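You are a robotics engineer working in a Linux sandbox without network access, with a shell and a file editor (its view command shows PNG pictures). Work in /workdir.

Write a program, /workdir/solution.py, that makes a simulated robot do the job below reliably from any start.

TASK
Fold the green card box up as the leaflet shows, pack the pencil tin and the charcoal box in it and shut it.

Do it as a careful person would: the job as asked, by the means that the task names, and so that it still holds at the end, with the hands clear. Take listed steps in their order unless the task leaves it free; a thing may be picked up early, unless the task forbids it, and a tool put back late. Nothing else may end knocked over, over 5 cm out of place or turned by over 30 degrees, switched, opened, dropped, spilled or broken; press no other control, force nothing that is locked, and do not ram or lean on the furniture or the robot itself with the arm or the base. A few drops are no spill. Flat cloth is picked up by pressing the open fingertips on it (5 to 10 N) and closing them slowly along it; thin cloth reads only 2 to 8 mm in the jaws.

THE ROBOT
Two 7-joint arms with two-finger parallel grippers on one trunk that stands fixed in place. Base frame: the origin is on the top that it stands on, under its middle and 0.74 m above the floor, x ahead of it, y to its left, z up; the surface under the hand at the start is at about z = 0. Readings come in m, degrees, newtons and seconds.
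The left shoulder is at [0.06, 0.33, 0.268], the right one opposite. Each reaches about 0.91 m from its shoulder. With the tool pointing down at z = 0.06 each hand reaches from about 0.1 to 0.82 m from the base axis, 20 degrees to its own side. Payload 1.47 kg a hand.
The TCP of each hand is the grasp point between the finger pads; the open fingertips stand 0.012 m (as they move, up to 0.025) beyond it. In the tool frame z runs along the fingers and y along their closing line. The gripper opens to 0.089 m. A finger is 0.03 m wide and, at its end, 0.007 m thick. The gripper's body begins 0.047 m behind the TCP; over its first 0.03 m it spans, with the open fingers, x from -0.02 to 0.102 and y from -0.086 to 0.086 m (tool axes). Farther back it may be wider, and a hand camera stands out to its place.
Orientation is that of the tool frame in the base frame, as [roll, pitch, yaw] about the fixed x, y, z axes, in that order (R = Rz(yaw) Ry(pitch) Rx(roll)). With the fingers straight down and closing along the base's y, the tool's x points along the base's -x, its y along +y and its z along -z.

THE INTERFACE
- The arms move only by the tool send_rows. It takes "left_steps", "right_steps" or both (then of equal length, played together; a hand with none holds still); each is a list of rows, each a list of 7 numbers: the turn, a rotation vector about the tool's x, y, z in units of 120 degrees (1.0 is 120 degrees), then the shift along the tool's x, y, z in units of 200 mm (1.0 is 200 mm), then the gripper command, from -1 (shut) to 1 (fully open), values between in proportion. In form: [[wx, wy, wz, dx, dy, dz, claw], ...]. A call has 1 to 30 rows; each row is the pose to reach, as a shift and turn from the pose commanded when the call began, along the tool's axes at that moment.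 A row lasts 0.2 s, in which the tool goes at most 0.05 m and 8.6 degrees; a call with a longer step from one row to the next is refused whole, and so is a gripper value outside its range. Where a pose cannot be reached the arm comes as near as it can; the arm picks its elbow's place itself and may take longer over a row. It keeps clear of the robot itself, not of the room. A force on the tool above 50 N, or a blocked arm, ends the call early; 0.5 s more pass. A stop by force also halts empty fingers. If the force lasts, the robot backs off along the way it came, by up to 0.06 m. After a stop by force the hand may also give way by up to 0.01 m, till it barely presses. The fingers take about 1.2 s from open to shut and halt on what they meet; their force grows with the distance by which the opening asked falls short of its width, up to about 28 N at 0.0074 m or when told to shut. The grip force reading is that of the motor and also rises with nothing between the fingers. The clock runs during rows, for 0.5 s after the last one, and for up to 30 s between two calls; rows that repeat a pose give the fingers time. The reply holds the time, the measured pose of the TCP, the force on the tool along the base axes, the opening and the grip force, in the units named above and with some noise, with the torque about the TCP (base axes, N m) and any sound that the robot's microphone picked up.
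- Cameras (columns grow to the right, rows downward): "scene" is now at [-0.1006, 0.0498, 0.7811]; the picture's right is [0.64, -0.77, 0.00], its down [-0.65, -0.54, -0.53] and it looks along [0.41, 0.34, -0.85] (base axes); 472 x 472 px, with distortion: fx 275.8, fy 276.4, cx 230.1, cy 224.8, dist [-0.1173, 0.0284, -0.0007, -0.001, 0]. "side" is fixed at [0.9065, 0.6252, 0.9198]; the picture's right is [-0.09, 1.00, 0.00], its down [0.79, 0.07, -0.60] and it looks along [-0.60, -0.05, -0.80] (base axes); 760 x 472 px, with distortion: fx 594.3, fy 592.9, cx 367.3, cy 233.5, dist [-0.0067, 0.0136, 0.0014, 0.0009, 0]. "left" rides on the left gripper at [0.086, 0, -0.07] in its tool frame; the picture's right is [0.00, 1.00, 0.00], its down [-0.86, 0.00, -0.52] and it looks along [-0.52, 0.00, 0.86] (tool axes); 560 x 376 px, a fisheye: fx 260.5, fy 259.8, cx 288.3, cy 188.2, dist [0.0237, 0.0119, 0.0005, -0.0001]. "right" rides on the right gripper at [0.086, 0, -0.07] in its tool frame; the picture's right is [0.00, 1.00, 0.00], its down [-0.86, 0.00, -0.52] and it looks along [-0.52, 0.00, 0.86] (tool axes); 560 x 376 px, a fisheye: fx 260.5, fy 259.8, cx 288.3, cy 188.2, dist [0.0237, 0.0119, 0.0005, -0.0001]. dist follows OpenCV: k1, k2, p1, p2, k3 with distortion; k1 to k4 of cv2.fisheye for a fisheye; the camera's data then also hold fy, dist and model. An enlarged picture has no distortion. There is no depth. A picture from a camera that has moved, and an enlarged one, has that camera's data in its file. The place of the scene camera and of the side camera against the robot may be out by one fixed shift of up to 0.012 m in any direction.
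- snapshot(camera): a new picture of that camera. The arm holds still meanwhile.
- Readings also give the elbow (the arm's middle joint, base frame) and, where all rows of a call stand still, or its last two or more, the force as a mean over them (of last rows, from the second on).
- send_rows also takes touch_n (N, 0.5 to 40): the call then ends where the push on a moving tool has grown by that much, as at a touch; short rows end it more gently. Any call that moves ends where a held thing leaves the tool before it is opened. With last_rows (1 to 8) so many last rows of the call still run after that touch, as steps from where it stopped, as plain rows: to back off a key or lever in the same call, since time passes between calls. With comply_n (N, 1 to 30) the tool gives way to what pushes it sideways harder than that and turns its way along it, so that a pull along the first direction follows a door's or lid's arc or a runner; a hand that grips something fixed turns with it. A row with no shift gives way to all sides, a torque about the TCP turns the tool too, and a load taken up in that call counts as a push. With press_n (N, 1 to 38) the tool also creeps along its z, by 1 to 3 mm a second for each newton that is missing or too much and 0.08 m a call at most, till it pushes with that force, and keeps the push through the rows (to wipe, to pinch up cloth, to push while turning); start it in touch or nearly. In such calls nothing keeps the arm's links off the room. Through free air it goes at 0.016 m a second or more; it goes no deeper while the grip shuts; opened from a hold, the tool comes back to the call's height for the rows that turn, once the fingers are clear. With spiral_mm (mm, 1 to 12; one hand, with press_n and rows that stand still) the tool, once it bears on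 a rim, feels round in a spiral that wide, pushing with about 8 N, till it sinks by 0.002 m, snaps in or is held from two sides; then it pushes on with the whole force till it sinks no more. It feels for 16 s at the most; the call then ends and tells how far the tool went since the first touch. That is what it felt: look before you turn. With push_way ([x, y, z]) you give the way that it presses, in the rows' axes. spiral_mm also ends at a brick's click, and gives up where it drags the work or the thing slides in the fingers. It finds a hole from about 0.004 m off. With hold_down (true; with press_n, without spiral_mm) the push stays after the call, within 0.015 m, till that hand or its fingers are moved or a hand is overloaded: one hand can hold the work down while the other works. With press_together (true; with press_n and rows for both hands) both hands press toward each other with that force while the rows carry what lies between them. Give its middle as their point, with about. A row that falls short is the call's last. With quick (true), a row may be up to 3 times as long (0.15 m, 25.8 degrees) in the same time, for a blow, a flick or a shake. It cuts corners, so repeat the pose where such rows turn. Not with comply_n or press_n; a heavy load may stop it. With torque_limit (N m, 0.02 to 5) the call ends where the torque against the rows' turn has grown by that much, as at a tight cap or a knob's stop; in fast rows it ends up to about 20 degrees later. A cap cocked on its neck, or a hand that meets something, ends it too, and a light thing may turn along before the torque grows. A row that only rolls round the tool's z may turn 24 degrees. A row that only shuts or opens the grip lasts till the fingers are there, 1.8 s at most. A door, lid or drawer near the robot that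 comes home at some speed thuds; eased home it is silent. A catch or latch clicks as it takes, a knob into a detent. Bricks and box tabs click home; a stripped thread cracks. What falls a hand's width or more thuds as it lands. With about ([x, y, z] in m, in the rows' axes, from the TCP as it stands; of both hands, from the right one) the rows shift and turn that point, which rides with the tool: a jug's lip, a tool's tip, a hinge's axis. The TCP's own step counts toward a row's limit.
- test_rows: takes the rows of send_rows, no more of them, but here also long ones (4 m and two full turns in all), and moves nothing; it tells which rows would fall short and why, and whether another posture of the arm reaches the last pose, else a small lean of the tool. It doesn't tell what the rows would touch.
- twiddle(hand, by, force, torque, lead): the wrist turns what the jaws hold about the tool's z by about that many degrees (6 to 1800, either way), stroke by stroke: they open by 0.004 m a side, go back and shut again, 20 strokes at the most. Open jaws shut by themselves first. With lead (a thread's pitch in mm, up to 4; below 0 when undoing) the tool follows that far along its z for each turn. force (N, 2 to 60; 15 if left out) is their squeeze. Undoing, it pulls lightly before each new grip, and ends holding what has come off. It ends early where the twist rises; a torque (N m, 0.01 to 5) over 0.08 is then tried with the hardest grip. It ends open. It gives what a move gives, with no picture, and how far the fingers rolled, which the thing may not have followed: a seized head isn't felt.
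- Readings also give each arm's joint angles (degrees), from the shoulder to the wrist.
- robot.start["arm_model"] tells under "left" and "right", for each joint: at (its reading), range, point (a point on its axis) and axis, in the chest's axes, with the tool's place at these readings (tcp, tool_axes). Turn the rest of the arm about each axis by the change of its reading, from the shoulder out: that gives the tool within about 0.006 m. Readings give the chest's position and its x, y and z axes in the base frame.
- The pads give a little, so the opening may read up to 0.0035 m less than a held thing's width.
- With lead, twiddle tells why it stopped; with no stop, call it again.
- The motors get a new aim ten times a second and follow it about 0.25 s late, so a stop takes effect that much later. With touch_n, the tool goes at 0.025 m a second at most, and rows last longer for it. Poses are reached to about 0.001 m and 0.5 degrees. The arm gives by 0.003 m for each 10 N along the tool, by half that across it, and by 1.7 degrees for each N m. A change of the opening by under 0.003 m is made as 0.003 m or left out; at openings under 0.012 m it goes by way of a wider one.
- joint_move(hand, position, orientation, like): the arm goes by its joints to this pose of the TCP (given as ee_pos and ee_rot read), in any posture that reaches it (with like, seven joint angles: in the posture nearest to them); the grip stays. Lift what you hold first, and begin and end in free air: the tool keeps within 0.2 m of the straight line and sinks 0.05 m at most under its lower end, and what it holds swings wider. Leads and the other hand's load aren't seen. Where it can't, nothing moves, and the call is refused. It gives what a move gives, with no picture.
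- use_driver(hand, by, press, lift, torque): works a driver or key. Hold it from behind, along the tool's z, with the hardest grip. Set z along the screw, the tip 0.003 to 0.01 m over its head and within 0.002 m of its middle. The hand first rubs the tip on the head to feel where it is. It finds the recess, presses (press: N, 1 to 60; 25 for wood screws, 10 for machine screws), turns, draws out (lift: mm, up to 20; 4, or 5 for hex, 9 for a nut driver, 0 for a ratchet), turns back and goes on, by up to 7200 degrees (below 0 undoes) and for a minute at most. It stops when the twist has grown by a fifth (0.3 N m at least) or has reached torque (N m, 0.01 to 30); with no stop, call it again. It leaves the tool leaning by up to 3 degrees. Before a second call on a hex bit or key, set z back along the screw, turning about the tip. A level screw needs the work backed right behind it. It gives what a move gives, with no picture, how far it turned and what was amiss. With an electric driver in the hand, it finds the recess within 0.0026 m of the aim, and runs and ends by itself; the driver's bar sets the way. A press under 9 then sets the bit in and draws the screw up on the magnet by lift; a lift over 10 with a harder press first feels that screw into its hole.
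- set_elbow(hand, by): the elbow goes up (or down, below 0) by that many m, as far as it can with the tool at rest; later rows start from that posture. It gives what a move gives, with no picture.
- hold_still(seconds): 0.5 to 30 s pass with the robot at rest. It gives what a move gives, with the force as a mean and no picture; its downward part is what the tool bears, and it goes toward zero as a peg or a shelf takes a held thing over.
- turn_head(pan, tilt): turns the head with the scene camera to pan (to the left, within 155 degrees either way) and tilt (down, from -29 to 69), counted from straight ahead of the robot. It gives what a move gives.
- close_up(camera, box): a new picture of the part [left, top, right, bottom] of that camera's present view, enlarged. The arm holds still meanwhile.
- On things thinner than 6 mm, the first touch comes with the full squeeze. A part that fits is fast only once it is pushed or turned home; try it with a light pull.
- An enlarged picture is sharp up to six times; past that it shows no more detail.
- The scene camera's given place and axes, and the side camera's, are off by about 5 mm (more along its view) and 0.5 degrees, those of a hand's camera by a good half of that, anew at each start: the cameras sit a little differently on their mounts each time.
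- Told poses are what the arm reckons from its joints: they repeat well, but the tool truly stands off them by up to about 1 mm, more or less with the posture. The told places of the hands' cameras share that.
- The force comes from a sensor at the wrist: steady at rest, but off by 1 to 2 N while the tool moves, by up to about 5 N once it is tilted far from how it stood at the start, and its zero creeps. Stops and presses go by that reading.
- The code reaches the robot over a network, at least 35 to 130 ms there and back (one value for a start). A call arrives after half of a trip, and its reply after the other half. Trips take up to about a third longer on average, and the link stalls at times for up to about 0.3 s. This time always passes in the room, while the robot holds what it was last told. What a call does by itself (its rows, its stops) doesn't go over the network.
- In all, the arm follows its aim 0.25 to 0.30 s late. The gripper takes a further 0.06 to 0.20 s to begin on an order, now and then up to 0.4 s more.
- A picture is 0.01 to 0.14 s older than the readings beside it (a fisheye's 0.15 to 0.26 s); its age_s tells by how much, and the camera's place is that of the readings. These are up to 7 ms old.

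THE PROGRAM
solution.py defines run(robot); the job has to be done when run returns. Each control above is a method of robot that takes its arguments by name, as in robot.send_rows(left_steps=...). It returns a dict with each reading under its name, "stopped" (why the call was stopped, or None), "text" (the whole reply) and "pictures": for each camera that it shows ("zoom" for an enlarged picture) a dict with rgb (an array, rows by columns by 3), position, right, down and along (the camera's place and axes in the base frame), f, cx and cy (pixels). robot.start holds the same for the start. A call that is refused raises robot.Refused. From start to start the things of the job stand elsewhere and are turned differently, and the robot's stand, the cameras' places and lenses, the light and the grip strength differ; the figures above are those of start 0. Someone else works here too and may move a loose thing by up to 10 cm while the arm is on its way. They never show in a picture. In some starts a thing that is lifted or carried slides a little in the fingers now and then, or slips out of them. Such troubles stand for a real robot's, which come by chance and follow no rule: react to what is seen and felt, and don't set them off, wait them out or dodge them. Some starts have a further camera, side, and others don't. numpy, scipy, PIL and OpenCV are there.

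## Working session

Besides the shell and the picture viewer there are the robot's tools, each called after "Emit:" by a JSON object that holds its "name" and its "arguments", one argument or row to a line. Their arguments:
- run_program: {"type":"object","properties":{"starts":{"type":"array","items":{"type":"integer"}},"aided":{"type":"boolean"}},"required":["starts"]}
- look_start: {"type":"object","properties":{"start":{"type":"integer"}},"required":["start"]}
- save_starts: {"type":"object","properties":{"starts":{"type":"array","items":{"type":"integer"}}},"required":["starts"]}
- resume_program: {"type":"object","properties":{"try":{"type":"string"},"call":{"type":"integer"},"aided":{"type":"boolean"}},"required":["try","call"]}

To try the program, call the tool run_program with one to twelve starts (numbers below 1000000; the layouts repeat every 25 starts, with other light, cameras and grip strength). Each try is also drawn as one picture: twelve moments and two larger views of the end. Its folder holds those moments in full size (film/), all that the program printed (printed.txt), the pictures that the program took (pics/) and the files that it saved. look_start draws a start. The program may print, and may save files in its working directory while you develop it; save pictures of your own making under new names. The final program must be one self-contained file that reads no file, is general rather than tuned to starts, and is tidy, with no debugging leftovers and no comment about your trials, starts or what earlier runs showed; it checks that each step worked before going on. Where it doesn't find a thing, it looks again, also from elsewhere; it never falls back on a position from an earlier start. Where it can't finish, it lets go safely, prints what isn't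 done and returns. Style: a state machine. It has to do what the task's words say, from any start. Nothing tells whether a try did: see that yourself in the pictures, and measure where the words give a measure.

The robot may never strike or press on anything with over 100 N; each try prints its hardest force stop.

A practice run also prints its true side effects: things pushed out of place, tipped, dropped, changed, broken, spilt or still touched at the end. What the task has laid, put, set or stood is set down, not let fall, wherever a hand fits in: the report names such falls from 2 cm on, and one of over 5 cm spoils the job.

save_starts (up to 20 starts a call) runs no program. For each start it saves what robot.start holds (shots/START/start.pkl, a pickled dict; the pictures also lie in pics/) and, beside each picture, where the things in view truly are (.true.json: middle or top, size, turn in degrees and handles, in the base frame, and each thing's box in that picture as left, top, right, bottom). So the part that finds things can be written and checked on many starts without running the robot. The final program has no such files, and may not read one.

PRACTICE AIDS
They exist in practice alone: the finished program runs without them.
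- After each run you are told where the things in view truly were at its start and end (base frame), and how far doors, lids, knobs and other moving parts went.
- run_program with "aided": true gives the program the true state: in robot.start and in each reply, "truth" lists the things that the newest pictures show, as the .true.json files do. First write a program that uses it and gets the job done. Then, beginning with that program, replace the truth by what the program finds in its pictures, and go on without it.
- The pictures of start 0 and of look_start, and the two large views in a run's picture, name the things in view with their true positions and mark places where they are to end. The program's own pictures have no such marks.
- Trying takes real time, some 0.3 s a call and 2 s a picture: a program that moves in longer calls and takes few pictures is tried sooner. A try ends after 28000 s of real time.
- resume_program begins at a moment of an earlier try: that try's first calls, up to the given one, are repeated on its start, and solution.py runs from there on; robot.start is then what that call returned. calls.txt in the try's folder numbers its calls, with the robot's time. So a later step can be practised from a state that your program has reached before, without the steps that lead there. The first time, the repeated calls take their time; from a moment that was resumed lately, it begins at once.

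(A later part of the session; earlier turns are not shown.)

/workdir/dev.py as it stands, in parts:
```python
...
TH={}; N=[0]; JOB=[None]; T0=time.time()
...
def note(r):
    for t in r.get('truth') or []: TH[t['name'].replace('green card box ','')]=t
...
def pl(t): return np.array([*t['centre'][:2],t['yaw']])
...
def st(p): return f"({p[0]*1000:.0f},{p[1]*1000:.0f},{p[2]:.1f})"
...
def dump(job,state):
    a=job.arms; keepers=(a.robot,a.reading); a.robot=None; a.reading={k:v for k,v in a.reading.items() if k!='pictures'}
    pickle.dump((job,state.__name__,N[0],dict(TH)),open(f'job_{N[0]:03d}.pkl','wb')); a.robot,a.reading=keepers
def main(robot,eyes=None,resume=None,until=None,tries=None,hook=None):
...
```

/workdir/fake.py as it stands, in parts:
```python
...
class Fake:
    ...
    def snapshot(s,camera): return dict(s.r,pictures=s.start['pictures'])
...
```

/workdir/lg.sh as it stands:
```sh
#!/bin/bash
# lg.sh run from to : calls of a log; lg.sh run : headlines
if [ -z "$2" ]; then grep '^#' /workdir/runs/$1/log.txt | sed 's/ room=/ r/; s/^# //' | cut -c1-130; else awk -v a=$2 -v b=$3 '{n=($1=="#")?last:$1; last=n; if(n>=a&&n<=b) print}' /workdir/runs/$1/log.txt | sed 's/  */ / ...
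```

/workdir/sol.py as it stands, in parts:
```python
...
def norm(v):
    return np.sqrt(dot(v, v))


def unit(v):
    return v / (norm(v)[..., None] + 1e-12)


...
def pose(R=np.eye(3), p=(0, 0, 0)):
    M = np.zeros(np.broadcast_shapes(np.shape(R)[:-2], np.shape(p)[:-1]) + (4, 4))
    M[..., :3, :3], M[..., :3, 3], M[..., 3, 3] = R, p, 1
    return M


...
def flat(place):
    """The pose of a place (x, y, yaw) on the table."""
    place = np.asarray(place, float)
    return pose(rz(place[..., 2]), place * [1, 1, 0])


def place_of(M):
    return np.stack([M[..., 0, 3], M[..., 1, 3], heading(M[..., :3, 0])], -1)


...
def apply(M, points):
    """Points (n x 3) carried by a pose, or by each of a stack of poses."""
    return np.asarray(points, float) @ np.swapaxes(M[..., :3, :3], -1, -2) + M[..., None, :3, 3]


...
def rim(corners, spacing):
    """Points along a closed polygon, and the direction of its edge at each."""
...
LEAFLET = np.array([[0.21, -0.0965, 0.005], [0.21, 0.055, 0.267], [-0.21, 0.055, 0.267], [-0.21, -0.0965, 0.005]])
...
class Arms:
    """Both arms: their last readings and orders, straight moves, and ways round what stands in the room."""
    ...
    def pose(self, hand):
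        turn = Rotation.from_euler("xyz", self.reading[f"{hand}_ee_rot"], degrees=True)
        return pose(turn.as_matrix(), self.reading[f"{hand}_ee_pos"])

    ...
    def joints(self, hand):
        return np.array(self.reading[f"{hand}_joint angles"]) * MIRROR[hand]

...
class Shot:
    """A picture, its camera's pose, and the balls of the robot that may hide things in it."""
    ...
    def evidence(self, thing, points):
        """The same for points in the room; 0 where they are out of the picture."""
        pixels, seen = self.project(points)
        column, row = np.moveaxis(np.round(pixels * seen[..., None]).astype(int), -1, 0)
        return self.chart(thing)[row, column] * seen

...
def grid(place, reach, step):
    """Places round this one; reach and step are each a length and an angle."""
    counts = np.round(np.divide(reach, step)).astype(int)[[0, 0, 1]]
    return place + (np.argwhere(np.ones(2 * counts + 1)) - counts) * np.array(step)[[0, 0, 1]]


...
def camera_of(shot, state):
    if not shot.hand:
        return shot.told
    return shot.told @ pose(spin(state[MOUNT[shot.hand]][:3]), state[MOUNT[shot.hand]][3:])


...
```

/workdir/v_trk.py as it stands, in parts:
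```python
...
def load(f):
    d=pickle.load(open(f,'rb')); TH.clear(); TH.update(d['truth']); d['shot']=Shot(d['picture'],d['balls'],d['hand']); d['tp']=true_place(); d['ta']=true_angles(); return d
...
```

```bash
cd /workdir && cat src/30_plan.py
```

```text
# ---------------------------------------------------------------------------------- where to work

STEADY, WORKING = 0, 1
HOLD_TILT, HOVER = 47, 0.085
ENOUGH, AMPLE = 0.012, 0.024
MOVE_COST = 0.15
SIGN = {"right": 1, "left": -1}
TRAY = {"front wall": 89.5, "wall top": 84, "inner wall": 95,
        **{f"{side} {part}": 89.5 for side in SIGN for part in ("side", "front ear")}}
OPEN = {"back wall": 44, "lid": 12}
SHUT = {"back wall": 88, "lid": 94, "flap": 86}


class Need:
    """Fingertip points (x, y, z and maybe a tilt about x, in the box's frame) that a hand must reach,
    turned in one of these ways."""

    def __init__(self, role, width, turns, *points, offset=np.eye(4)):
        self.role, self.width, self.turns, self.points = role, width, turns, np.array([p[:3] for p in points])
        self.poses = np.array([[tip(rx(sum(p[3:])) @ R, p[:3], width) @ offset for p in points] for R in turns])


class Stage:
    """The room that a piece of work takes: the creases that it sets, points that must lie on the table,
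    and the hands' needs, that of a steady hand first."""

    def __init__(self, result, firm, *needs):
        self.result, self.needs = result, needs
        self.firm = np.vstack([rectangle(0.16, 0.16), np.reshape(firm, (-1, 3))])


def upright(*cameras):
    return [down(camera) for camera in cameras]


def holding(y, way, leans, lead=0.0):
    """The lower edge of the shut fingertips on the card at y. The hand leans about a point that lies lead behind them."""
    y, z = y - lead * sin(HOLD_TILT) * sin(way), lead * cos(HOLD_TILT)
    return Need(STEADY, 0, [leaning(way + lean, HOLD_TILT) for lean in leans], (0, y, z), (0, y, z + 0.08), offset=shift(x=0.015, z=lead))


def lid_finger(tilt):
    return [leaning(way, tilt, camera) for way in (-90, -100, -80, -110, -70) for camera in (90, -90)]


def work_stages():
    """name: the ways in which that step can be done."""
    straight, wide = (0, 8, -8, 16, -16), (0, 15, -15, 30, -30, 45, -45)
    between_ears = holding(0.064, -90, straight, 0.03)
    stages = {
        "front wall": [Stage(TRAY, [(0, -0.205, 0)], between_ears,
                             Need(WORKING, 0.045, upright(0, 180), (0, -0.176, 0), (0, -0.07, 0.005),
                                  (0, -0.158, 0.068, 38), (0, -0.06, 0.043, 38), (0, -0.075, HOVER)))],
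        "flap": [Stage({"flap": 58}, [(0, 0.34, 0)], holding(0.19, 90, wide + (60, -60, 75, -75, 90, -90)),
                       Need(WORKING, 0.03, upright(0, 180), (0, 0.321, 0, -5), (0, 0.25, 0.03, -16), (0, 0.28, 0.09, -16)))],
        "back wall": [Stage(OPEN, [],
                            Need(STEADY, 0.035, upright(0, 180), (0, FRONT_WALL_Y, 0.03), (0, FRONT_WALL_Y, 0.03, 12)),
                            Need(WORKING, 0, lid_finger(50), (0, 0.35, 0.015), (0, 0.165, 0.135), (0, 0.085, 0.04)))],
        "lid": [Stage(SHUT, [], Need(STEADY, 0, [leaning(90, 25, 180)], (0, -0.13, 0.04), (0, -0.08, 0.055, -15)),
                      Need(WORKING, 0, lid_finger(45), (0, 0.22, 0.08), (0, 0.08, 0.125), (0, 0.015, 0.06)))],
    }
    for name, y in PACKED_Y.items():
        stages[name] = [Stage({}, [], Need(WORKING, 0.06, upright(0, 180), (0, y, 0.008), (0, y, 0.09)))]
    for side, s in SIGN.items():
        leans = np.array([0, 10, -10, 20, 30, 40, 50, 60]) * s
        stages[f"{side} side"] = [
            Stage({f"{side} side": 88, f"{side} front ear": -20, f"{side} back ear": -20}, [(s * 0.155, end * 0.02, 0)],
                  holding(end * 0.058, end * -90, end * leans),
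                  Need(WORKING, 0.06, upright(end * -90), (s * 0.118, end * 0.02, 0), (s * 0.02, end * -0.035, 0.02),
                       (s * 0.118, end * 0.02, HOVER)))
            for end in (1, -1)]
        stages[f"{side} wing"] = [
            Stage({f"{side} wing": 92}, [(s * 0.14, y, 0), (0, 0.28, 0)], holding(y + end * 0.027, end * -90, end * leans[:n]),
                  Need(WORKING, 0.04, upright(end * -90), (s * 0.116, y, 0), (s * 0.03, y - end * 0.05, 0.015),
                       (s * 0.116, y, HOVER)))
            for end, y, n in ((1, 0.235, 8), (-1, 0.205, 4))]
        for ear, end, holds in (("back", 1, [holding(0.262, -90, wide), holding(-0.058, 90, straight)]),
                                ("front", -1, [between_ears])):
            sweep = Need(WORKING, 0, upright(0, 180, -90), (s * 0.115, end * 0.12, 0.01), (s * 0.05, end * 0.055, 0.01),
                         (s * 0.125, end * 0.05, 0.05), (s * 0.05, end * 0.095, 0.075))
            stages[f"{side} {ear} ear"] = [Stage({f"{side} {ear} ear": 92}, hold.points[0] * [1, 1.1, 0], hold, sweep) for hold in holds]
    return stages


STAGES = work_stages()


def wall_grips(angles):
    """The poses (in the box's frame) at which a hand can take the box by a wall that stands."""
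    grips = []
    if angles["inner wall"] > 80:
        grips += [tip(R, (x, FRONT_WALL_Y, 0.03)) for x in (0, 0.03, -0.03) for R in upright(0, 180)]
    for side, s in SIGN.items():
        if angles[f"{side} side"] > 75 and angles["back wall"] < 20:
            grips += [tip(R, (s * 0.0865, y, 0.03)) for y in (0, 0.04, -0.04) for R in upright(-90, 90)]
    return np.array(grips)


def edge_pushes():
    """Where a push turns the flat blank: a frame on its edge with x inward, the point that it turns about, and which way."""
    middle, gyration, pushes = np.array([0, 0.06, 0]), 0.145, []
    edges = ((123, 245, 180), (123, 195, 180), (71, 305, 197), (134, -100, 180), (136, -50, 180), (82, -168, 180), (110, -137, 90))
    for (x, y, way), s in itertools.product(edges, (1, -1)):
        edge = flat((s * x / 1000, y / 1000, 90 + s * (way - 90)))
        lever = np.cross(edge[:3, 3] - middle, edge[:3, 0])[2]
        pushes.append((edge, middle + gyration ** 2 / lever * edge[:3, 1], np.sign(lever)))
    return pushes


# Where the open fingertips can press on the flat blank, the most central first.
DRAG_SPOTS = np.array([(x, y, CARD) for y in (0, 0.05, -0.05, 0.1, -0.1, 0.15, 0.2, -0.145, 0.245, 0.285)
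                       for x in (0, 0.035, -0.035, 0.09, -0.09) if abs(x) < 0.04 or abs(y) < 0.11])


def in_parts(function, places, size=2000):
    return np.concatenate([function(places[i:i + size]) for i in range(0, max(len(places), 1), size)])


def chain(successors, node):
    """A node and those that follow it in a tree of shortest ways."""
    return [node] + (chain(successors, successors[node]) if successors[node] >= 0 else [])


def card_room(room, card, firm, places):
    """The room that the card has toward the furniture and the table's edge, and what stands up toward the robot."""
    B = flat(places)
    return np.minimum.reduce([room.to_furniture(apply(B, card)).min(-1) - 0.003, room.on_table(apply(B, firm)).min(-1) + 0.005,
                              room.to_robot(apply(B, card[card[:, 2] > 0.015])).min(-1, initial=1) + 0.005])


def rate(room, stage, card, hands, places):
    """For each place, the room (up to AMPLE) that a stage has there, then the best turn for each of its needs."""
    B, rating = flat(places), np.zeros((len(places), 1 + len(stage.needs)))
    score = rating[:, 0]
    score[:] = np.minimum(card_room(room, card, stage.firm, places), AMPLE)
    steady = np.zeros((len(places), len(hand_balls(0)) + ARM_BALLS, 3))
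    for k, need in enumerate(stage.needs):
        best = np.full(len(places), -1.0)
        in_reach = norm(apply(B, need.points) - SHOULDER[hands[need.role]] * [1, 1, 0]).max(-1) < (0.75 if need.turns[0][2, 2] < -0.99 else 0.88)
        for j, poses in enumerate(need.poses):
            rows = np.nonzero((score > 0) & (best < score) & in_reach)[0]
            centres, radii, free = room.fit(hands[need.role], B[rows, None] @ poses, need.width)
            free = np.minimum(free.min(-1), score[rows])
            if k:
                mine, other = (centres[free > 0], radii), (steady[rows[free > 0], None], radii)
                arms_apart = np.minimum(apart(some(mine, 0, ARM_BALLS), other), apart(some(mine, ARM_BALLS), some(other, 0, ARM_BALLS)))
                free[free > 0] = np.minimum(free[free > 0], arms_apart.min(-1) - room.caution)
            better = free > best[rows]
            best[rows[better]], rating[rows[better], 1 + k] = free[better], j
            if need.role == STEADY:
                steady[rows[better]] = centres[better, 0]
        score[:] = best
    return rating


def grip_room(room, grips, places):
    """The room that the best grip of either hand has at each place."""
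    B, best = flat(places), np.full(len(places), -1.0)
    for hand, grip in itertools.product(HANDS, grips):
        rows = np.nonzero((best < AMPLE) & (norm(places[:, :2] - SHOULDER[hand][:2]) < 0.82))[0]
        best[rows] = np.maximum(best[rows], room.fit(hand, B[rows] @ grip, 0.035)[2])
    return best


def drag_room(room, places):
    """The room that the best spot for drawing the flat blank has at each place."""
    cells = np.round(apply(flat(places), DRAG_SPOTS) / 0.02)
    cells, index = np.unique(cells[..., 0] + 1j * cells[..., 1], return_inverse=True)
    spots = 0.02 * np.c_[cells.real, cells.imag, 0 * cells.real]
    free = grip_room(room, [tip(R, (0, 0, CARD)) for R in upright(0, 90, 180, -90)], spots)
    return np.minimum(free, room.on_table(spots) - 0.04)[index].reshape(len(places), -1).max(-1) - 0.01


def near_item(name, places, points, radii=0.0):
    """How near these points or balls come to a loose thing at each of its places."""
    def nearest(part):
        outside = abs(apply(np.linalg.inv(flat(part)), points)) - np.array(ITEMS[name]) * [0.5, 0.5, 1]
        return (norm(np.maximum(outside, 0)) - radii).min(-1)

    return in_parts(nearest, places, 200)


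def near_items(card, items, places):
    """How near the card, at each of its places, comes to the loose things (name: place)."""
    nearest = np.ones(len(places))
    for name, place in items.items():
        x, y, _ = coordinates(np.linalg.inv(flat(place)), apply(flat(places), card))
        nearest = np.minimum(nearest, np.maximum(abs(x) - ITEMS[name][0] / 2, abs(y) - ITEMS[name][1] / 2).min(-1))
    return nearest


class Map:
    """The places that the box can be slid to from where it is, each with the cost of the way there."""

    def __init__(self, room, angles, items, start, reach, turn):
        grips, card = wall_grips(angles), card_points(angles, 0.05)
        step = np.array([0.02, 0.02, 7.5] if turn else [0.01, 0.01, 7.5])
        half = np.round([reach, reach, turn] / step).astype(int)
        cells = np.argwhere(np.ones(2 * half + 1))
        places = start + (cells - half) * step
        inside = (room.on_table(places * [1, 1, 0]) > 0.03) & (room.to_leaflet(places * [1, 1, 0]) > 0.07)
        cells, places = cells[inside], places[inside]
        free = in_parts(lambda part: card_room(room, card, rectangle(0.15, 0.15), part), places)
        origin = np.argmin(norm((places - start) / step))
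        least = min(0, free[origin] - 0.002)
        rows = np.nonzero(free > least)[0]
        handled = in_parts(lambda part: grip_room(room, grips, part), places[rows]) if len(grips) else drag_room(room, places[rows])
        free[rows] = np.minimum(free[rows], handled)
        keep = (free > least) | (np.arange(len(free)) == origin)
        cells, self.places, free, origin = cells[keep], places[keep], free[keep], keep[:origin].sum()
        blocked = in_parts(lambda part: near_items(card, items, part), self.places) < 0.02
        toll = 1 + 3 * np.clip(1 - free / AMPLE, 0, 3) + 2 * blocked
        a, b = cKDTree(cells).query_pairs(1.8, output_type="ndarray").T
        lengths = norm((self.places[a] - self.places[b]) * [1, 1, 0.002 if len(grips) else 0.004]) * (toll[a] + toll[b]) / 2
        graph = coo_matrix((lengths, (a, b)), (len(cells), len(cells)))
        self.cost, self.previous = dijkstra(graph, directed=False, indices=origin, return_predecessors=True)
        self.cost = 0.5 * np.log1p(self.cost / 0.5) + MOVE_COST * blocked
        self.step = step * (half > 0)

    def route(self, node):
        return self.places[chain(self.previous, node)[::-1]]


class Station:
    """A step's stage at the best of some places, with its hands (steady, working) and how each is turned."""

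    def __init__(self, room, angles, name, stage, hands, places):
        self.name, self.stage, self.hands = name, stage, hands
        self.card = np.vstack([card_points(angles, 0.05), card_points({**angles, **stage.result}, 0.05)])
        rating = in_parts(lambda part: rate(room, stage, self.card, hands, part), places)
        self.rooms, best = rating[:, 0], np.argmax(rating[:, 0])
        self.place, self.room, self.route = places[best], rating[best, 0], places[best, None]
        self.turns = [need.turns[int(j)] for need, j in zip(stage.needs, rating[best, 1:])]
        self.poses = [need.poses[int(j)] for need, j in zip(stage.needs, rating[best, 1:])]

    def room_for(self, name, places):
        """How far a loose thing at these places is from the box on its route, and from the hands at their work."""
        card = apply(flat(np.vstack([self.route[:-1:3], self.place])), self.card).reshape(-1, 3)
        nearest = near_item(name, places, card)
        for need, poses in zip(self.stage.needs, self.poses):
            balls = hand_balls(need.width)
            centres = apply(flat(self.place) @ poses, balls[:, :3]).reshape(-1, 3)
            nearest = np.minimum(nearest, near_item(name, places, centres, np.tile(balls[:, 3], len(poses))))
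        return nearest


def stations(room, angles, names, places):
    return [Station(room, angles, name, stage, (OTHER[hand], hand), places)
            for name in names for stage in STAGES[name] for hand in HANDS]


def cramped(room):
    """What too little room is worth, as a way to slide the box."""
    return np.where(room > 0, 10 * (AMPLE - room) + 80 * np.maximum(ENOUGH - room, 0), np.inf)


def find_station(room, angles, items, place, names, later):
    """A station for one of these steps that has room, takes little moving of the box and suits the later steps too."""
    here = stations(room, angles, names, place[None])
    best = max(here, key=lambda station: station.room)
    if best.room >= ENOUGH:
        return best
    ranges = ((0.16, 45), (0.3, 75), (1.1, 195)) if len(wall_grips(angles)) else ((0.16, 0), (0.3, 0), (1.1, 120))
    for reach, turn in ranges:
        area = Map(room, angles, items, place, reach, turn)
        found = stations(room, angles, names, area.places)
        costs = np.array([area.cost + cramped(station.rooms) for station in found])
        if costs.min() < 2 * reach + 0.1:
            break
    if MOVE_COST + costs.min() >= cramped(best.room):
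        if best.room <= 0:
            raise Failed(f"found no place with room for the {names[0]}")
        return best
    cost = costs.min(0)
    if reach > 1 and "front wall" in later:
        roomy = np.max([other.rooms for other in stations(room, {**angles, **TRAY}, ["front wall"], area.places)], 0)
        cost += 2 * cKDTree(area.places[roomy >= roomy.max() - 0.008, :2]).query(area.places[:, :2])[0] * (roomy.max() > 0)
    nodes = np.nonzero(cost < cost.min() + 3 * MOVE_COST)[0]
    for name in (names[1:] and names) + later[:3]:
        if len(nodes):
            nodes = nodes[np.max([other.rooms for other in stations(room, angles, [name], area.places[nodes])], 0) > ENOUGH + 0.004]
            cost[nodes] -= MOVE_COST
    node = np.argmin(cost)
    best, route = found[np.argmin(costs[:, node])], area.route(node)
    around = np.array(list(itertools.product((0, -0.3, 0.3), repeat=3))) * area.step
    best = Station(room, angles, best.name, best.stage, best.hands, route[-1] + around)
    best.route = np.vstack([route, best.place])
    return best
```

```bash
cd /workdir && export OMP_NUM_THREADS=1 && cat > /tmp/lf2.py <<'E'
import sys,glob,pickle; sys.path.insert(0,'/workdir')
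from dev import *
for run in sys.argv[1:]:
    last=None; lastn=None; lastt=None
    for f in sorted(glob.glob(f'/workdir/runs/{run}/trk_*.pkl')):
        t=pickle.load(open(f,'rb'))['truth'].get('leaflet'); n=int(f.split('_')[-2])
        if not t: continue
        k=(t['centre'],t['yaw'])
        if last and k!=last: print(run,'between',lastn,n,last,k)
        if t!=lastt: lastn=n
        last=k; lastt=t
print(t)
E
python /tmp/lf2.py 073_start112 073_start114 073_start116 073_start117 073_start118
```

```text
073_start112 between 7 476 ([0.502, 0.094, 0.133], -143.0) ([0.51, 0.101, 0.133], -143.0)
073_start114 between 5 134 ([0.399, 0.173, 0.133], -139.0) ([0.417, 0.175, 0.133], -137.0)
073_start116 between 5 528 ([0.49, 0.197, 0.133], -144.0) ([0.499, 0.193, 0.133], -142.0)
073_start117 between 5 546 ([0.378, 0.055, 0.133], -144.0) ([0.384, 0.048, 0.133], -145.0)
073_start118 between 5 316 ([0.55, 0.147, 0.133], -151.0) ([0.554, 0.121, 0.133], -145.0)
073_start118 between 316 333 ([0.554, 0.121, 0.133], -145.0) ([0.57, 0.315, 0.133], -173.0)
073_start118 between 333 355 ([0.57, 0.315, 0.133], -173.0) ([0.618, 0.265, 0.133], -153.0)
073_start118 between 355 431 ([0.618, 0.265, 0.133], -153.0) ([0.631, 0.253, 0.133], -149.0)
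073_start118 between 431 517 ([0.631, 0.253, 0.133], -149.0) ([0.632, 0.234, 0.133], -147.0)
{'name': 'green card box leaflet', 'centre': [0.632, 0.234, 0.133], 'size': [0.42, 0.193, 0.265], 'yaw': -147.0, 'tilt': 0, 'foot_top_z': [0.0, 0.265]}
```

```bash
cd /workdir && echo 112; ./lg.sh 073_start112 452 477 120 | grep -v "snap\|ERR"; echo 114; ./lg.sh 073_start114 112 135 120 | grep -v "snap\|ERR"; echo 116; ./lg.sh 073_start116 508 529 120 | grep -v "snap\|ERR"; echo 117; ./lg.sh 073_start117 526 547 120 | grep -v "snap\|ERR"
```

```text
112
 452 t=809 back_wall:1747 r tip=[0.3 267.6 15.4] F=[-1.7 -1.7 -0.2] w=0.0 el=76 O=[-1 -2 -1] F=67
 453 t=811 back_wall:1748 l tip=[-1.9 -79.9 29.6] F=[0. -0.9 -0.2] w=9.6 F=64 L=8
 454 t=817 back_wall:1751 r tip=[0.5 141.8 52.7] F=[-2.1 -2.7 -0.7] w=0.0 el=80 O=[0 -1 -1] BW=46 L=22
 455 t=820 back_wall:1751 r tip=[-0.3 85.2 39.5] F=[-1.7 1.2 -0.2] w=0.0 el=99 O=[0 -5 -2] BW=90 L=11
 456 t=829 hold back_wall:1752 r tip=[-0.1 85.5 39.2] F=[-1.7 1.3 -0.5] w=0.0 el=98 O=[0 -5 -1] 
 457 t=832 back_wall:1753 r tip=[0.5 259.8 119.7] F=[-1.5 -3.4 -0.7] w=0.0 el=56 O=[0 0 0] F=56
 458 t=834 leave_wall<back_wall:1806 l tip=[-1.9 -79.6 30.3] F=[-0.7 -0.2 -0.8] w=34.8 IW=95
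 459 t=835 leave_wall<back_wall:1807 l tip=[-1.7 -79.6 96.2] F=[-0.5 -0.1 -0.9] w=34.8 
 461 trk lr (386,463,151.8) n=211 f=0.69 sd=0.4,0.10 BW=44~0.5(20, 10) L=11~0.7(31, 21) 1s
# OK back wall 44 true 90
# 461 t=835 pack [pencil tin] v0 by left room=24 at (386,463,151.8)
 462 t=839 go<travel:918 l tip=[-193.4 -77. 101.5] F=[-0.2 -0.2 -0.9] w=80.4 BW=44
 463 t=840 go<travel:918 l tip=[-297.2 -43.1 100.9] F=[-0.8 -0.3 -0.2] w=80.4 
 464 t=842 hold go<travel:918 l tip=[-297.3 -42.4 100.9] F=[-0.5 -0.1 -1.] w=80.4 
 465 t=843 go<travel:918 l tip=[-297. -43.4 102.] F=[-0.5 -0.1 -0.7] w=80.4 
 467 t=844 pick<pack:1903 l tip=[-294.2 -42.1 68.4] F=[-0.7 0.3 -0.5] w=68.0 
 468 t=847 pick<pack:1904 l tip=[-294.4 -42.1 8.5] F=[-0.5 0.2 -0.7] w=68.0 
 469 t=850 pick<pack:1906 l tip=[-294.4 -42.1 4.2] F=[-0.6 0. -0.4] w=44.0 
 470 t=851 pick<pack:1910 l tip=[-295. -42.1 43.6] F=[-0.7 -0. -1.5] w=44.0 
 471 t=854 go<travel:918 l tip=[-129.7 -35.8 89.7] F=[-0.4 -0.2 -1.3] w=44.0 
 472 t=857 go<travel:918 l tip=[0.5 -23.6 78.3] F=[-0.6 -0.1 -1.4] w=44.0 
 473 t=858 hold go<travel:918 l tip=[0.2 -23.6 78.3] F=[-0.5 -0.1 -1.2] w=44.0 
 474 t=859 go<travel:918 l tip=[0.2 -22.8 76.9] F=[-0.3 -0.4 -1.3] w=44.0 
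 476 trk lr (387,462,151.6) n=182 f=0.60 sd=0.4,0.13 1s
 477 t=864 go<travel:918 l tip=[-61. 24.8 140.] F=[-0.4 -0.3 -1.5] w=44.0 
114
 112 t=193 go<give_way:918 l tip=[-197.8 216.6 179.3] F=[0.1 0.1 0.1] w=60.5 el=57 O=[4 -2 26] 
 113 t=194 set_ go<give_way:918 
 114 t=195 hold go<give_way:918 l tip=[-197.7 216.2 178.9] F=[0.1 0.3 0.] w=60.5 el=56 O=[4 -2 26] 
 115 t=196 go<give_way:918 l tip=[-196.3 216.1 178.9] F=[0. 0.3 -0.1] w=60.5 el=58 O=[4 -2 26] 
 116 t=198 release<choose:1585 r tip=[-0.8 48.7 76.8] F=[1.1 1. -0.2] w=0.0 
 117 t=199 hold release<choose:1586 r tip=[-0.8 48.6 76.9] F=[1.2 1. -0.2] w=0.0 
 118 t=201 release<choose:1586 r tip=[2.7 41.5 111.2] F=[1.1 1.1 -0.8] w=0.0 
 120 trk lr (250,511,162.1) n=391 f=0.92 sd=0.4,0.08 0s
# 120 t=201 crease [left back ear] v0 by left room=11 at (250,511,162.1)
 121 t=204 go<give_way:918 l tip=[-194.4 214. 178.8] F=[0. 0.5 -0.1] w=60.5 el=47 
 122 t=205 set_ go<give_way:918 
 123 t=206 go<travel:918 r tip=[-67.2 113.1 116.6] F=[2. 1. -0.7] w=0.0 
 124 t=207 set_ go<travel:918 
 125 t=209 go<travel:918 r tip=[2.5 252.6 101.2] F=[1.5 0.7 -0.4] w=0.0 
 127 trk lr (250,511,162.2) n=388 f=0.90 sd=0.3,0.09 0s
 128 t=210 approach<hold:1547 r tip=[2.7 252. 100.9] F=[1.3 0.9 -0.4] w=0.0 
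 129 t=214 hold:1564 r tip=[2.4 252. 23.7] F=[1.5 0.9 -0.2] w=0.0 
 130 t=215 hold:1566 r tip=[2.5 251.9 15.7] F=[1.3 0.8 -0.2] w=0.0 
 131 t=218 hold:1571 r tip=[2.3 253.5 13.6] F=[1.4 5.7 29.5] w=0.0 
 132 t=221 go<travel:918 l tip=[-138.9 95.7 74.4] F=[0.1 0.4 0.3] w=0.0 O=[2 6 29] 
 134 trk lr (250,510,162.3) n=308 f=0.88 sd=0.3,0.08 0s
 135 t=222 approach<ear:1547 l tip=[-138.7 95.3 74.5] F=[0. 0.3 0.2] w=0.0 O=[1 6 29] 
116
 508 t=997 go<travel:918 r tip=[-58.4 131.2 236.7] F=[0.5 -1.5 -0.5] w=0.0 
 509 trk lrr (380,497,147.7) n=382 f=0.68 sd=0.3,0.10 BW=42~0.9(25, 13) L=16~1.2(28, 7) 2s
# OK back wall 42 true 44
# 509 t=997 pack [pencil tin] v0 by left room=24 at (380,497,147.7)
 510 t=1006 go<give_way:918 r tip=[-228. 273.5 308.9] F=[0.4 -1. -0.1] w=0.0 
 511 t=1007 go<give_way:918 r tip=[-237.3 332.1 308.] F=[0.3 -0.6 -0.7] w=0.0 
 512 t=1009 go<give_way:918 r tip=[-295.3 559.4 305.8] F=[0.5 0.2 -0.6] w=0.0 
 513 t=1010 go<give_way:918 r tip=[-292.3 621.9 305.3] F=[0.6 0.2 -0.4] w=0.0 
 514 t=1011 go<give_way:918 r tip=[-307.6 658.8 304.7] F=[0.6 0.2 -0.6] w=0.0 
 515 t=1012 hold go<give_way:918 r tip=[-307.5 658.5 304.9] F=[0.7 0.1 -0.6] w=0.0 
 516 t=1014 go<give_way:918 r tip=[-305.7 659.7 306.2] F=[0.4 0.3 -0.5] w=0.0 
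 517 t=1016 go<travel:918 l tip=[-181.7 -130.3 102.4] F=[0.5 -0.6 -0.1] w=80.1 
 518 t=1018 go<travel:918 l tip=[-296.7 -128.7 101.8] F=[0.1 -0.7 0.1] w=80.1 
 520 t=1020 pick<pack:1903 l tip=[-293. -130.2 68.2] F=[0.1 -0.4 0.1] w=68.3 
 521 t=1023 pick<pack:1904 l tip=[-293.9 -129.5 7.7] F=[0.3 -0.4 0.] w=68.3 
 522 t=1026 pick<pack:1906 l tip=[-293.9 -129.5 3.5] F=[0.5 -0.8 0.3] w=44.0 
 523 t=1027 pick<pack:1910 l tip=[-293.7 -129.4 43.6] F=[0.2 -0.6 -0.5] w=44.0 
 524 t=1030 go<travel:918 l tip=[-137.8 -65.7 89.8] F=[0. -0.8 -0.6] w=44.0 
 525 t=1033 go<travel:918 l tip=[-0.4 -21.7 77.] F=[0.2 -0.9 -0.4] w=44.0 
 526 t=1034 hold go<travel:918 l tip=[-0.3 -21.7 76.8] F=[0.2 -0.9 -0.4] w=44.0 
 527 t=1035 go<travel:918 l tip=[0.3 -22.6 76.4] F=[0.2 -0.6 -0.6] w=44.0 
 528 trk l (383,494,147.1) n=91 f=0.44 sd=0.4,0.17 0s
 529 t=1040 go<travel:918 l tip=[10.4 13.9 114.5] F=[0.3 -0.8 -0.4] w=44.0 el=49 
117
 526 t=921 leave_wall<slide:1807 l tip=[0.6 -78.7 95.5] F=[0.7 -0.9 0.6] w=34.3 
 528 trk lr (320,461,161.1) n=305 f=0.71 sd=0.3,0.13 1s
# 528 t=921 crease [flap] v0 by left room=22 at (320,461,161.1)
 529 t=924 go<travel:918 r tip=[-4.3 145. 178.6] F=[0.1 0.9 -0.3] w=0.0 el=41 
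 530 t=925 set_ go<travel:918 
 531 t=928 go<travel:918 r tip=[10.5 189.9 101.1] F=[0.8 -0.8 -1.] w=0.0 el=150 
 532 t=930 set_ go<travel:918 
 534 trk lr (322,462,161.1) n=280 f=0.71 sd=0.4,0.11 1s
 535 t=932 approach<hold:1547 r tip=[9.9 190.3 101.1] F=[1. 0.2 -0.9] w=0.0 
 536 t=936 hold:1564 r tip=[10.2 190.1 23.] F=[0.7 0. -1.1] w=0.0 
 537 t=937 hold:1566 r tip=[10.3 190.5 14.8] F=[0.5 0.2 -1.2] w=0.0 
 538 t=940 hold:1571 r tip=[8. 186.6 13.1] F=[4. 10.3 26.6] w=0.0 
 539 t=944 go<travel:918 l tip=[-65.1 66.5 168.2] F=[0.4 -0.9 0.5] w=29.7 O=[4 10 26] 
 540 t=948 go<travel:918 l tip=[-55.5 204.8 240.2] F=[0.2 -0.9 0.7] w=29.7 O=[4 10 26] 
 541 t=949 go<travel:918 l tip=[-38.9 240.9 262.9] F=[0.1 -1.5 0.8] w=29.7 el=44 O=[4 10 27] 
 542 t=950 set_ go<travel:918 
 543 t=953 go<travel:918 l tip=[-0.3 320.9 85.4] F=[1.1 -1.5 0.5] w=29.7 el=57 O=[4 9 26] 
 544 t=954 set_ go<travel:918 
 546 trk lr (324,463,160.7) n=132 f=0.52 sd=0.4,0.11 1s
 547 t=957 go<travel:918 l tip=[5.6 273.1 181.7] F=[0.4 -1.1 1.] w=29.7 el=86 O=[4 10 26] 
```

```bash
cd /workdir && cat src/10_geometry.py | sed -n 1,219p | grep -n "LEAFLET\|^def \|^class \|^[A-Z_]* =" ; cat v_leaf.py | head -30; cat src/52_fit.py
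```

```text
20:class Failed(Exception):
24:class Cramped(Failed):
28:class Changed(Failed):
34:def sin(angle):
38:def cos(angle):
42:def wrap(angle):
46:def heading(v):
50:def norm(v):
54:def unit(v):
58:def dot(a, b):
62:def spin(vector):
67:def rx(angle):
71:def ry(angle):
75:def rz(angle):
79:def pose(R=np.eye(3), p=(0, 0, 0)):
85:def shift(x=0.0, y=0.0, z=0.0):
89:def flat(place):
95:def place_of(M):
99:def about(R, point):
103:def apply(M, points):
108:def coordinates(M, points):
113:def turn_between(A, B):
117:def gap(A, B):
121:def between(A, B, s):
125:def rim(corners, spacing):
135:def rectangle(length, width, z=0.0):
141:CARD = 0.003
142:WALL_TOP = 0.0527
143:FRONT_WALL_Y = -0.0782
144:ITEMS = {"pencil tin": (0.128, 0.044, 0.017), "charcoal box": (0.115, 0.038, 0.018)}
145:PACKED_Y = {"pencil tin": -0.023, "charcoal box": 0.04}
146:LEAFLET = np.array([[0.21, -0.0965, 0.005], [0.21, 0.055, 0.267], [-0.21, 0.055, 0.267], [-0.21, -0.0965, 0.005]])
149:def card_panels():
178:PANELS = card_panels()
181:def panel_poses(angles):
191:def card_points(angles, spacing=0.02, names=PANELS, inset=0.0):
203:def down(camera):
208:def leaning(way, tilt, camera=0):
213:def tip(R, point, width=0.0, finger=0, x=0.0):
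218:def tip_offset(width, finger=0, x=0.0):
from v_col import *
from scipy.optimize import minimize
data=[(world(s)[0].leaflet,sh) for s in ALL for sh in start_shots(s,HANDS)]
def score(q,D=data):
    yb,zb,yt,zt,w=q/1000; C=np.array([[w,yb,zb],[w,yt,zt],[-w,yt,zt],[-w,yb,zb]]); n=unit(np.cross(C[1]-C[0],C[2]-C[1]))
    P=np.vstack([np.linspace(a,b,12)[1:-1] for a,b in zip(C,np.roll(C,-1,0))]); o=np.repeat([np.cross(unit(b-a),n) for a,b in zip(C,np.roll(C,-1,0))],10,0)
    return -np.mean([sum((sh.evidence('leaflet',apply(L,P-d*o))-sh.evidence('leaflet',apply(L,P+d*o))).mean() for d in(.002,.005,.008)) for L,sh in D])
for x0 in ([-96,2,38,265,210],[-92,4,55,265,210]):
    x0=np.array(x0,float); r=minimize(score,x0,method='Nelder-Mead',options=dict(initial_simplex=np.vstack([x0,x0+np.eye(5)*8]),maxfev=150)); print(r.x,r.fun,score(x0))

# ---------------------------------------------------------------------------------- the card's edges in pictures

# A state lists the box's place, the angles of its creases, and each hand camera's turn and shift on its mount.
PLACE, ANGLES = slice(0, 3), slice(3, 3 + len(PANELS))
MOUNT = {hand: slice(ANGLES.stop + 6 * k, ANGLES.stop + 6 * k + 6) for k, hand in enumerate(HANDS)}
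CREASE = {name: ANGLES.start + k for k, name in enumerate(PANELS)}
SPREADS = np.r_[0.005, 0.005, 1.5, 1e-3, [1.2] * (len(PANELS) - 1), [0.35, 0.35, 0.35, 0.003, 0.003, 0.006] * 2]


class Outline:
    """The borders of both faces of all panels as the blank lies flat, and a chart of it in millimetres."""

    def __init__(self):
        self.chart, parts = np.zeros((540, 300), np.uint8), []
        for k, (_, _, outline) in enumerate(PANELS.values()):
            cv2.fillPoly(self.chart, [np.round(16 * (1000 * outline[:, :2] + (150, 200))).astype(np.int32)], k + 1, shift=4)
            points, along = rim(outline, 0.007)
            outward = np.cross(along, UP) * np.sign(np.cross(outline, np.roll(outline, -1, 0))[:, 2].sum())
            parts += [(np.full(len(points), k), points + z * UP, along, outward) for z in (0, CARD)]
        self.panel, self.points, self.along, self.outward = map(np.concatenate, zip(*parts))
        self.cut = self.panel_at(self.points + 0.0014 * self.outward) < 0

    def panel_at(self, points):
        column, row = np.moveaxis(np.round(1000 * points[..., :2] + (150, 200)).clip(0, (299, 539)).astype(int), -1, 0)
        return self.chart[row, column].astype(int) - 1

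    def hits(self, poses, eye, points):
        """For each panel and each point, at what part of the way from the eye to the point the ray meets that panel."""
        inverse = np.linalg.inv(poses)
        start, end = apply(inverse, eye[None]), apply(inverse, points)
        part = (CARD / 2 - start[..., 2]) / (end[..., 2] - start[..., 2] + 1e-12)
        met = self.panel_at(start + part[..., None] * (end - start)) == np.arange(len(poses))[:, None]
        return np.where(met & (part > 0), part, np.inf)

    def placed(self, state, rows=slice(None)):
        """The panels' poses and these border points in the base frame."""
        poses = flat(state[PLACE]) @ panel_poses(dict(zip(PANELS, state[ANGLES])))
        return poses, apply(poses[self.panel[rows]], self.points[rows, None])[:, 0]

    def in_view(self, state, eye, balls, rows):
        """Those of these border points where green should end as seen from the eye, and a step across the edge at each."""
        poses, points = self.placed(state, rows)
        R, ray, distance = poses[self.panel[rows], :3, :3], unit(points - eye), norm(points - eye)
        along, outward = ((R @ ways[rows, :, None])[..., 0] for ways in (self.along, self.outward))
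        through, across = R[..., 2] * (CARD - 2 * self.points[rows, 2:]), unit(np.cross(ray, along))
        brown = self.cut[rows] & (dot(outward, ray) < 0)
        step = across * (np.sign(dot(across, np.where(brown[:, None], through, outward))) * distance * 0.011)[:, None]
        keep = (brown | (dot(through, ray) > 0)) & (abs(dot(ray, along)) < 0.95) & ~hidden(eye, points, balls)
        wide = brown & (abs(dot(through, across)) > 0.006 * distance)
        before, at, beyond = (self.hits(poses, eye, points + k * step) for k in (-1, 0, 1))
        at[self.panel[rows], np.arange(len(rows))] = np.inf
        keep &= np.isfinite(before).any(0) & (wide | ~np.isfinite(beyond).any(0)) & (at.min(0) > 1 - 0.0005 / distance)
        return rows[keep], points[keep], along[keep], step[keep]


OUTLINE = Outline()


def camera_of(shot, state):
    if not shot.hand:
        return shot.told
    return shot.told @ pose(spin(state[MOUNT[shot.hand]][:3]), state[MOUNT[shot.hand]][3:])


def match(shot, state, reach, rows=np.arange(len(OUTLINE.panel))):
    """The border points that the picture should show, the way across each edge, and how many pixels off it is found."""
    shot.camera = camera_of(shot, state)
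    rows, points, along, step = OUTLINE.in_view(state, shot.camera[:3, 3], shot.balls, rows)
    pixels, inside = shot.project(points)
    tangent = unit(shot.project(points + 0.001 * along)[0] - pixels)
    normal = tangent[:, ::-1] * [1, -1]
    normal *= np.sign(dot(normal, shot.project(points + step)[0] - pixels))[:, None]
    offsets = np.arange(-reach - 2, reach + 2.1, 0.5)
    red, green, _ = shot.sample(pixels[:, None, None] + offsets[:, None, None] * normal[:, None, None]
                                + np.array([-1.5, 0, 1.5])[:, None] * tangent[:, None, None]).mean(-1)
    redness, excess = np.log(red / green), red - green
    card = red < 0.87 * green + 7
    valid = card[:, :-8] & (redness[:, 7:-1] > redness[:, :-8] + 0.12) & (~card[:, 7:-1] | (red[:, 7:-1] > red[:, :-8] + 3))
    rise = (excess[:, 6:-2] - excess[:, 2:-6]) / (green[:, 4:-4] + 20)
    peak = np.argmax(valid * rise / (1 + (offsets[4:-4] / reach) ** 2), 1)
    near = abs(np.arange(rise.shape[1]) - peak[:, None]) <= 3
    slope = near * np.maximum(excess[:, 5:-3] - excess[:, 3:-5], 0) ** 2 + 1e-9
    off = np.where(valid.any(1), (slope * offsets[4:-4]).sum(1) / slope.sum(1), np.inf)
    keep = inside & (np.isfinite(off) | (green.mean(1) > 24))
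    return rows[keep], normal[keep], off[keep]


def cover(shots, state):
    """How much more green than other colour the card's silhouette covers in the pictures."""
    rows, total = np.nonzero(OUTLINE.points[:, 2] == 0)[0], 0.0
    points, starts = OUTLINE.placed(state, rows)[1], np.nonzero(np.diff(OUTLINE.panel[rows]))[0] + 1
    for shot in shots:
        chart = shot.chart("card")[::4, ::4]
        silhouette = np.zeros(chart.shape, np.uint8)
        for ring in np.split(np.round(shot.project(points, camera_of(shot, state))[0] / 4).astype(np.int32), starts):
            cv2.fillPoly(silhouette, [ring], 1)
        total += (chart * silhouette).sum() / 8
    return total


class Fit:
    """The state that best suits the pictures and a prior, its covariance, and which expected edges were found."""

    def __init__(self, shots, state, covariance, reaches=(14, 9, 6, 4, 3, 3)):
        prior, information = state, np.linalg.inv(covariance)
        for reach in reaches:
            matches = [match(shot, state, reach) for shot in shots]

            def positions(x):
                return np.concatenate([dot(shot.project(OUTLINE.placed(x, rows)[1], camera_of(shot, x))[0], normal)
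                                       for shot, (rows, normal, _) in zip(shots, matches)])

            here = positions(state)
            J = np.array([(positions(state + change) - here) / change.sum() for change in np.diag(SPREADS / 50)]).T
            off = np.concatenate([found for _, _, found in matches])
            trust = np.concatenate([np.full(len(rows), 3 / max(1, len(rows) / 30)) for rows, _, _ in matches]) * np.isfinite(off)
            off, change = np.nan_to_num(off, posinf=99), 0 * state
            for scale in (1, 0.5, 0.3):
                weights = trust / (1 + ((off - J @ change) / (scale * reach)) ** 2) ** 2
                total = information + J.T * weights @ J
                change = np.linalg.solve(total, J.T * weights @ off + information @ (prior - state))
            state = state + change
        self.state, self.covariance = state, np.linalg.inv(total)
        self.panel = OUTLINE.panel[np.concatenate([rows for rows, _, _ in matches])]
        self.found = abs(off - J @ change) < 1.6
        self.score = self.found.sum() - 0.7 * (~self.found).sum() + cover(shots, state)
        self.spreads = np.sqrt(np.diag(self.covariance))

    def sure(self):
        return self.found.sum() > 30 and self.found.mean() > 0.62

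    def count(self, name):
        """How many points of a panel's border were found, and how many were missed."""
        mine = self.panel == CREASE[name] - ANGLES.start
        return (mine & self.found).sum(), (mine & ~self.found).sum()


def family(name):
    """A panel and all that hang on it."""
    return [name] + [member for child, (parent, _, _) in PANELS.items() if parent == name for member in family(child)]


def sets_of(name):
    """The creases that work on this one moves, and the angles at which they may be left."""
    if name in ("back wall", "lid"):
        return ["back wall", "lid"], list(itertools.product(range(0, 91, 5), range(0, 96, 5)))
    if name == "front wall":
        rolled = ((0, 0), (45, 0), (45, 45), (84, 95))
        return family(name), [(angle, *rest) for angle in range(0, 94, 3) for rest in rolled]
    if name.endswith("side"):
        return family(name), [(angle, bent, bent) for angle in range(-4, 110, 4) for bent in (0, -10, -20, -30, -40)]
    return [name], [(angle,) for angle in range(-10, 120, 3)]


def swing(shots, state, name):
    """The state with the creases of that step at the angles that suit the pictures best."""
    names, angles = sets_of(name)
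    rows = np.nonzero(np.isin(OUTLINE.panel + ANGLES.start, [CREASE[member] for member in family(names[0])]))[0]
    states = np.tile(state, (len(angles), 1))
    states[:, [CREASE[member] for member in names]] = angles
    scores = np.array([cover(shots, x) for x in states])
    best = np.argsort(-scores)[:50]
    for i in best:
        off = np.concatenate([match(shot, states[i], 4, rows)[2] for shot in shots])
        scores[i] += (1.5 / (1 + (off / 2.5) ** 2) - 0.5).sum()
    return states[best[np.argmax(scores[best])]]
```

```bash
cd /workdir && export OMP_NUM_THREADS=1 OPENBLAS_NUM_THREADS=1 && cat > v_lf.py <<'E'
import sys,glob,pickle; sys.path.insert(0,'/workdir')
from dev import *
P,along=rim(LEAFLET,0.015); nrm=unit(np.cross(LEAFLET[1]-LEAFLET[0],LEAFLET[2]-LEAFLET[1])); out=np.cross(along,nrm)
def edge(shots,places,ds):
    tot=0
    for s in shots:
        for d in ds:
            a,b=(s.evidence('leaflet',apply(flat(places),P+k*d*out)) for k in(-1,1))
            tot=tot+np.maximum(a,0)*np.maximum(-b,0)
    return tot/len(ds)
def fit(shots,place):
    best=place
    for reach,step,ds in(((.06,9),(.012,3),(.012,.02)),((.012,3),(.004,1),(.003,.006,.01)),((.004,1),(.001,.5),(.002,.004,.007))):
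        g=grid(best,reach,step); sc=edge(shots,g,ds).sum(-1)-5*norm((g-place)*[1,1,.003]); best=g[np.argmax(sc)]
    e=edge(shots,best,(.004,.007)); side=np.argmax(abs(out@np.array([[1,0,0],[-1,0,0],[0,0,1],[0,0,-1]]).T)*0+(out@np.array([[1,0,0],[-1,0,0],[0,0,1],[0,0,-1]]).T),1)
    return best,[int(e[side==k].sum()) for k in range(4)]
run=sys.argv[1]; a,b=map(int,sys.argv[2:4]); t0=None
for f in sorted(glob.glob(f'/workdir/runs/{run}/trk_*.pkl')):
    D=pickle.load(open(f,'rb')); n=int(f.split('_')[-2])
    if t0 is None and 'leaflet' in D['truth']: t0=pl(D['truth']['leaflet'])
    if not a<=n<=b: continue
    shots=[]
    for k,pic,balls,hand in D['shots']:
        m=balls[1]!=0.024; s=Shot(pic,(balls[0][m],balls[1][m]),hand); s.camera=camera_of(s,D['fit']); shots.append(s)
    p,c=fit(shots,t0)
    if sum(c)>12: print(n,st(place_of(np.linalg.inv(flat(t0))@flat(p))),c,end=' | ')
print()
E
python v_lf.py 073_start118 0 330
```

```text
5 (19,-1,-0.0) [5, 0, 17, 34] | 9 (16,2,-0.0) [5, 0, 17, 46] | 11 (23,-0,-0.0) [5, 0, 19, 45] | 22 (1,-0,0.5) [10, 0, 0, 17] | 54 (2,-0,0.5) [8, 0, 0, 23] | 83 (-0,-1,2.0) [0, 0, 0, 17] | 90 (-2,1,1.0) [0, 1, 0, 33] | 124 (-4,-0,-0.0) [0, 0, 0, 33] | 140 (-1,0,-0.5) [14, 1, 0, 37] | 149 (1,-2,0.5) [7, 3, 0, 23] | 158 (4,0,0.5) [5, 1, 0, 22] | 183 (10,0,-0.5) [0, 0, 0, 25] | 186 (-2,-2,-1.5) [0, 1, 0, 17] | 212 (-67,-2,0.5) [0, 0, 0, 22] | 221 (38,-0,0.5) [0, 0, 0, 19] | 225 (-10,1,-1.0) [0, 0, 0, 14] | 255 (-1,-0,2.0) [0, 0, 0, 43] | 258 (-1,-0,2.0) [0, 11, 0, 56] | 269 (-0,-1,-0.0) [1, 16, 12, 42] | 275 (2,-1,-0.0) [18, 3, 15, 39] | 284 (-14,-1,-0.0) [3, 0, 0, 15] | 299 (-14,-1,1.0) [2, 0, 0, 17] | 304 (21,0,0.5) [0, 0, 0, 32] | 323 (46,27,7.5) [0, 1, 0, 19] | 
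```

```bash
cd /workdir && export OMP_NUM_THREADS=1 OPENBLAS_NUM_THREADS=1 && cat > solution.py <<'E'
import sys; sys.path.insert(0,'/workdir'); import dev, io, contextlib, pickle
from dev import *
OUT=sys.stdout; REC=[]
class Stop(BaseException): pass
def hook(job):
    c=Arms.call; f=Arms.follow
    def follow(self,hand,legs,width):
        REC.append(('legs',hand,legs,self.joints(hand),self.aim[hand])); return f(self,hand,legs,width)
    Arms.follow=follow
    def call(self,control,**k):
        r=c(self,control,**k)
        if control in('send_rows','set_elbow'):
            note(self.robot.snapshot(camera='scene')); t=TH['leaflet']
            print(N[0],control,t['centre'][:2],t['yaw'],np.round(self.joints('right')),self.pose('right')[:3,3],file=OUT); REC.append(('at',N[0],self.joints('right'),self.pose('right')))
        if N[0]>=313: raise Stop
        return r
    Arms.call=call
def run(robot):
    try:
        with contextlib.redirect_stdout(io.StringIO()): dev.main(robot,resume='/workdir/runs/073_start118/job_304.pkl',hook=hook)
    except Stop: pass
    pickle.dump(REC,open('/tmp/rec.pkl','wb'))
E
```

```text
(no output)
```

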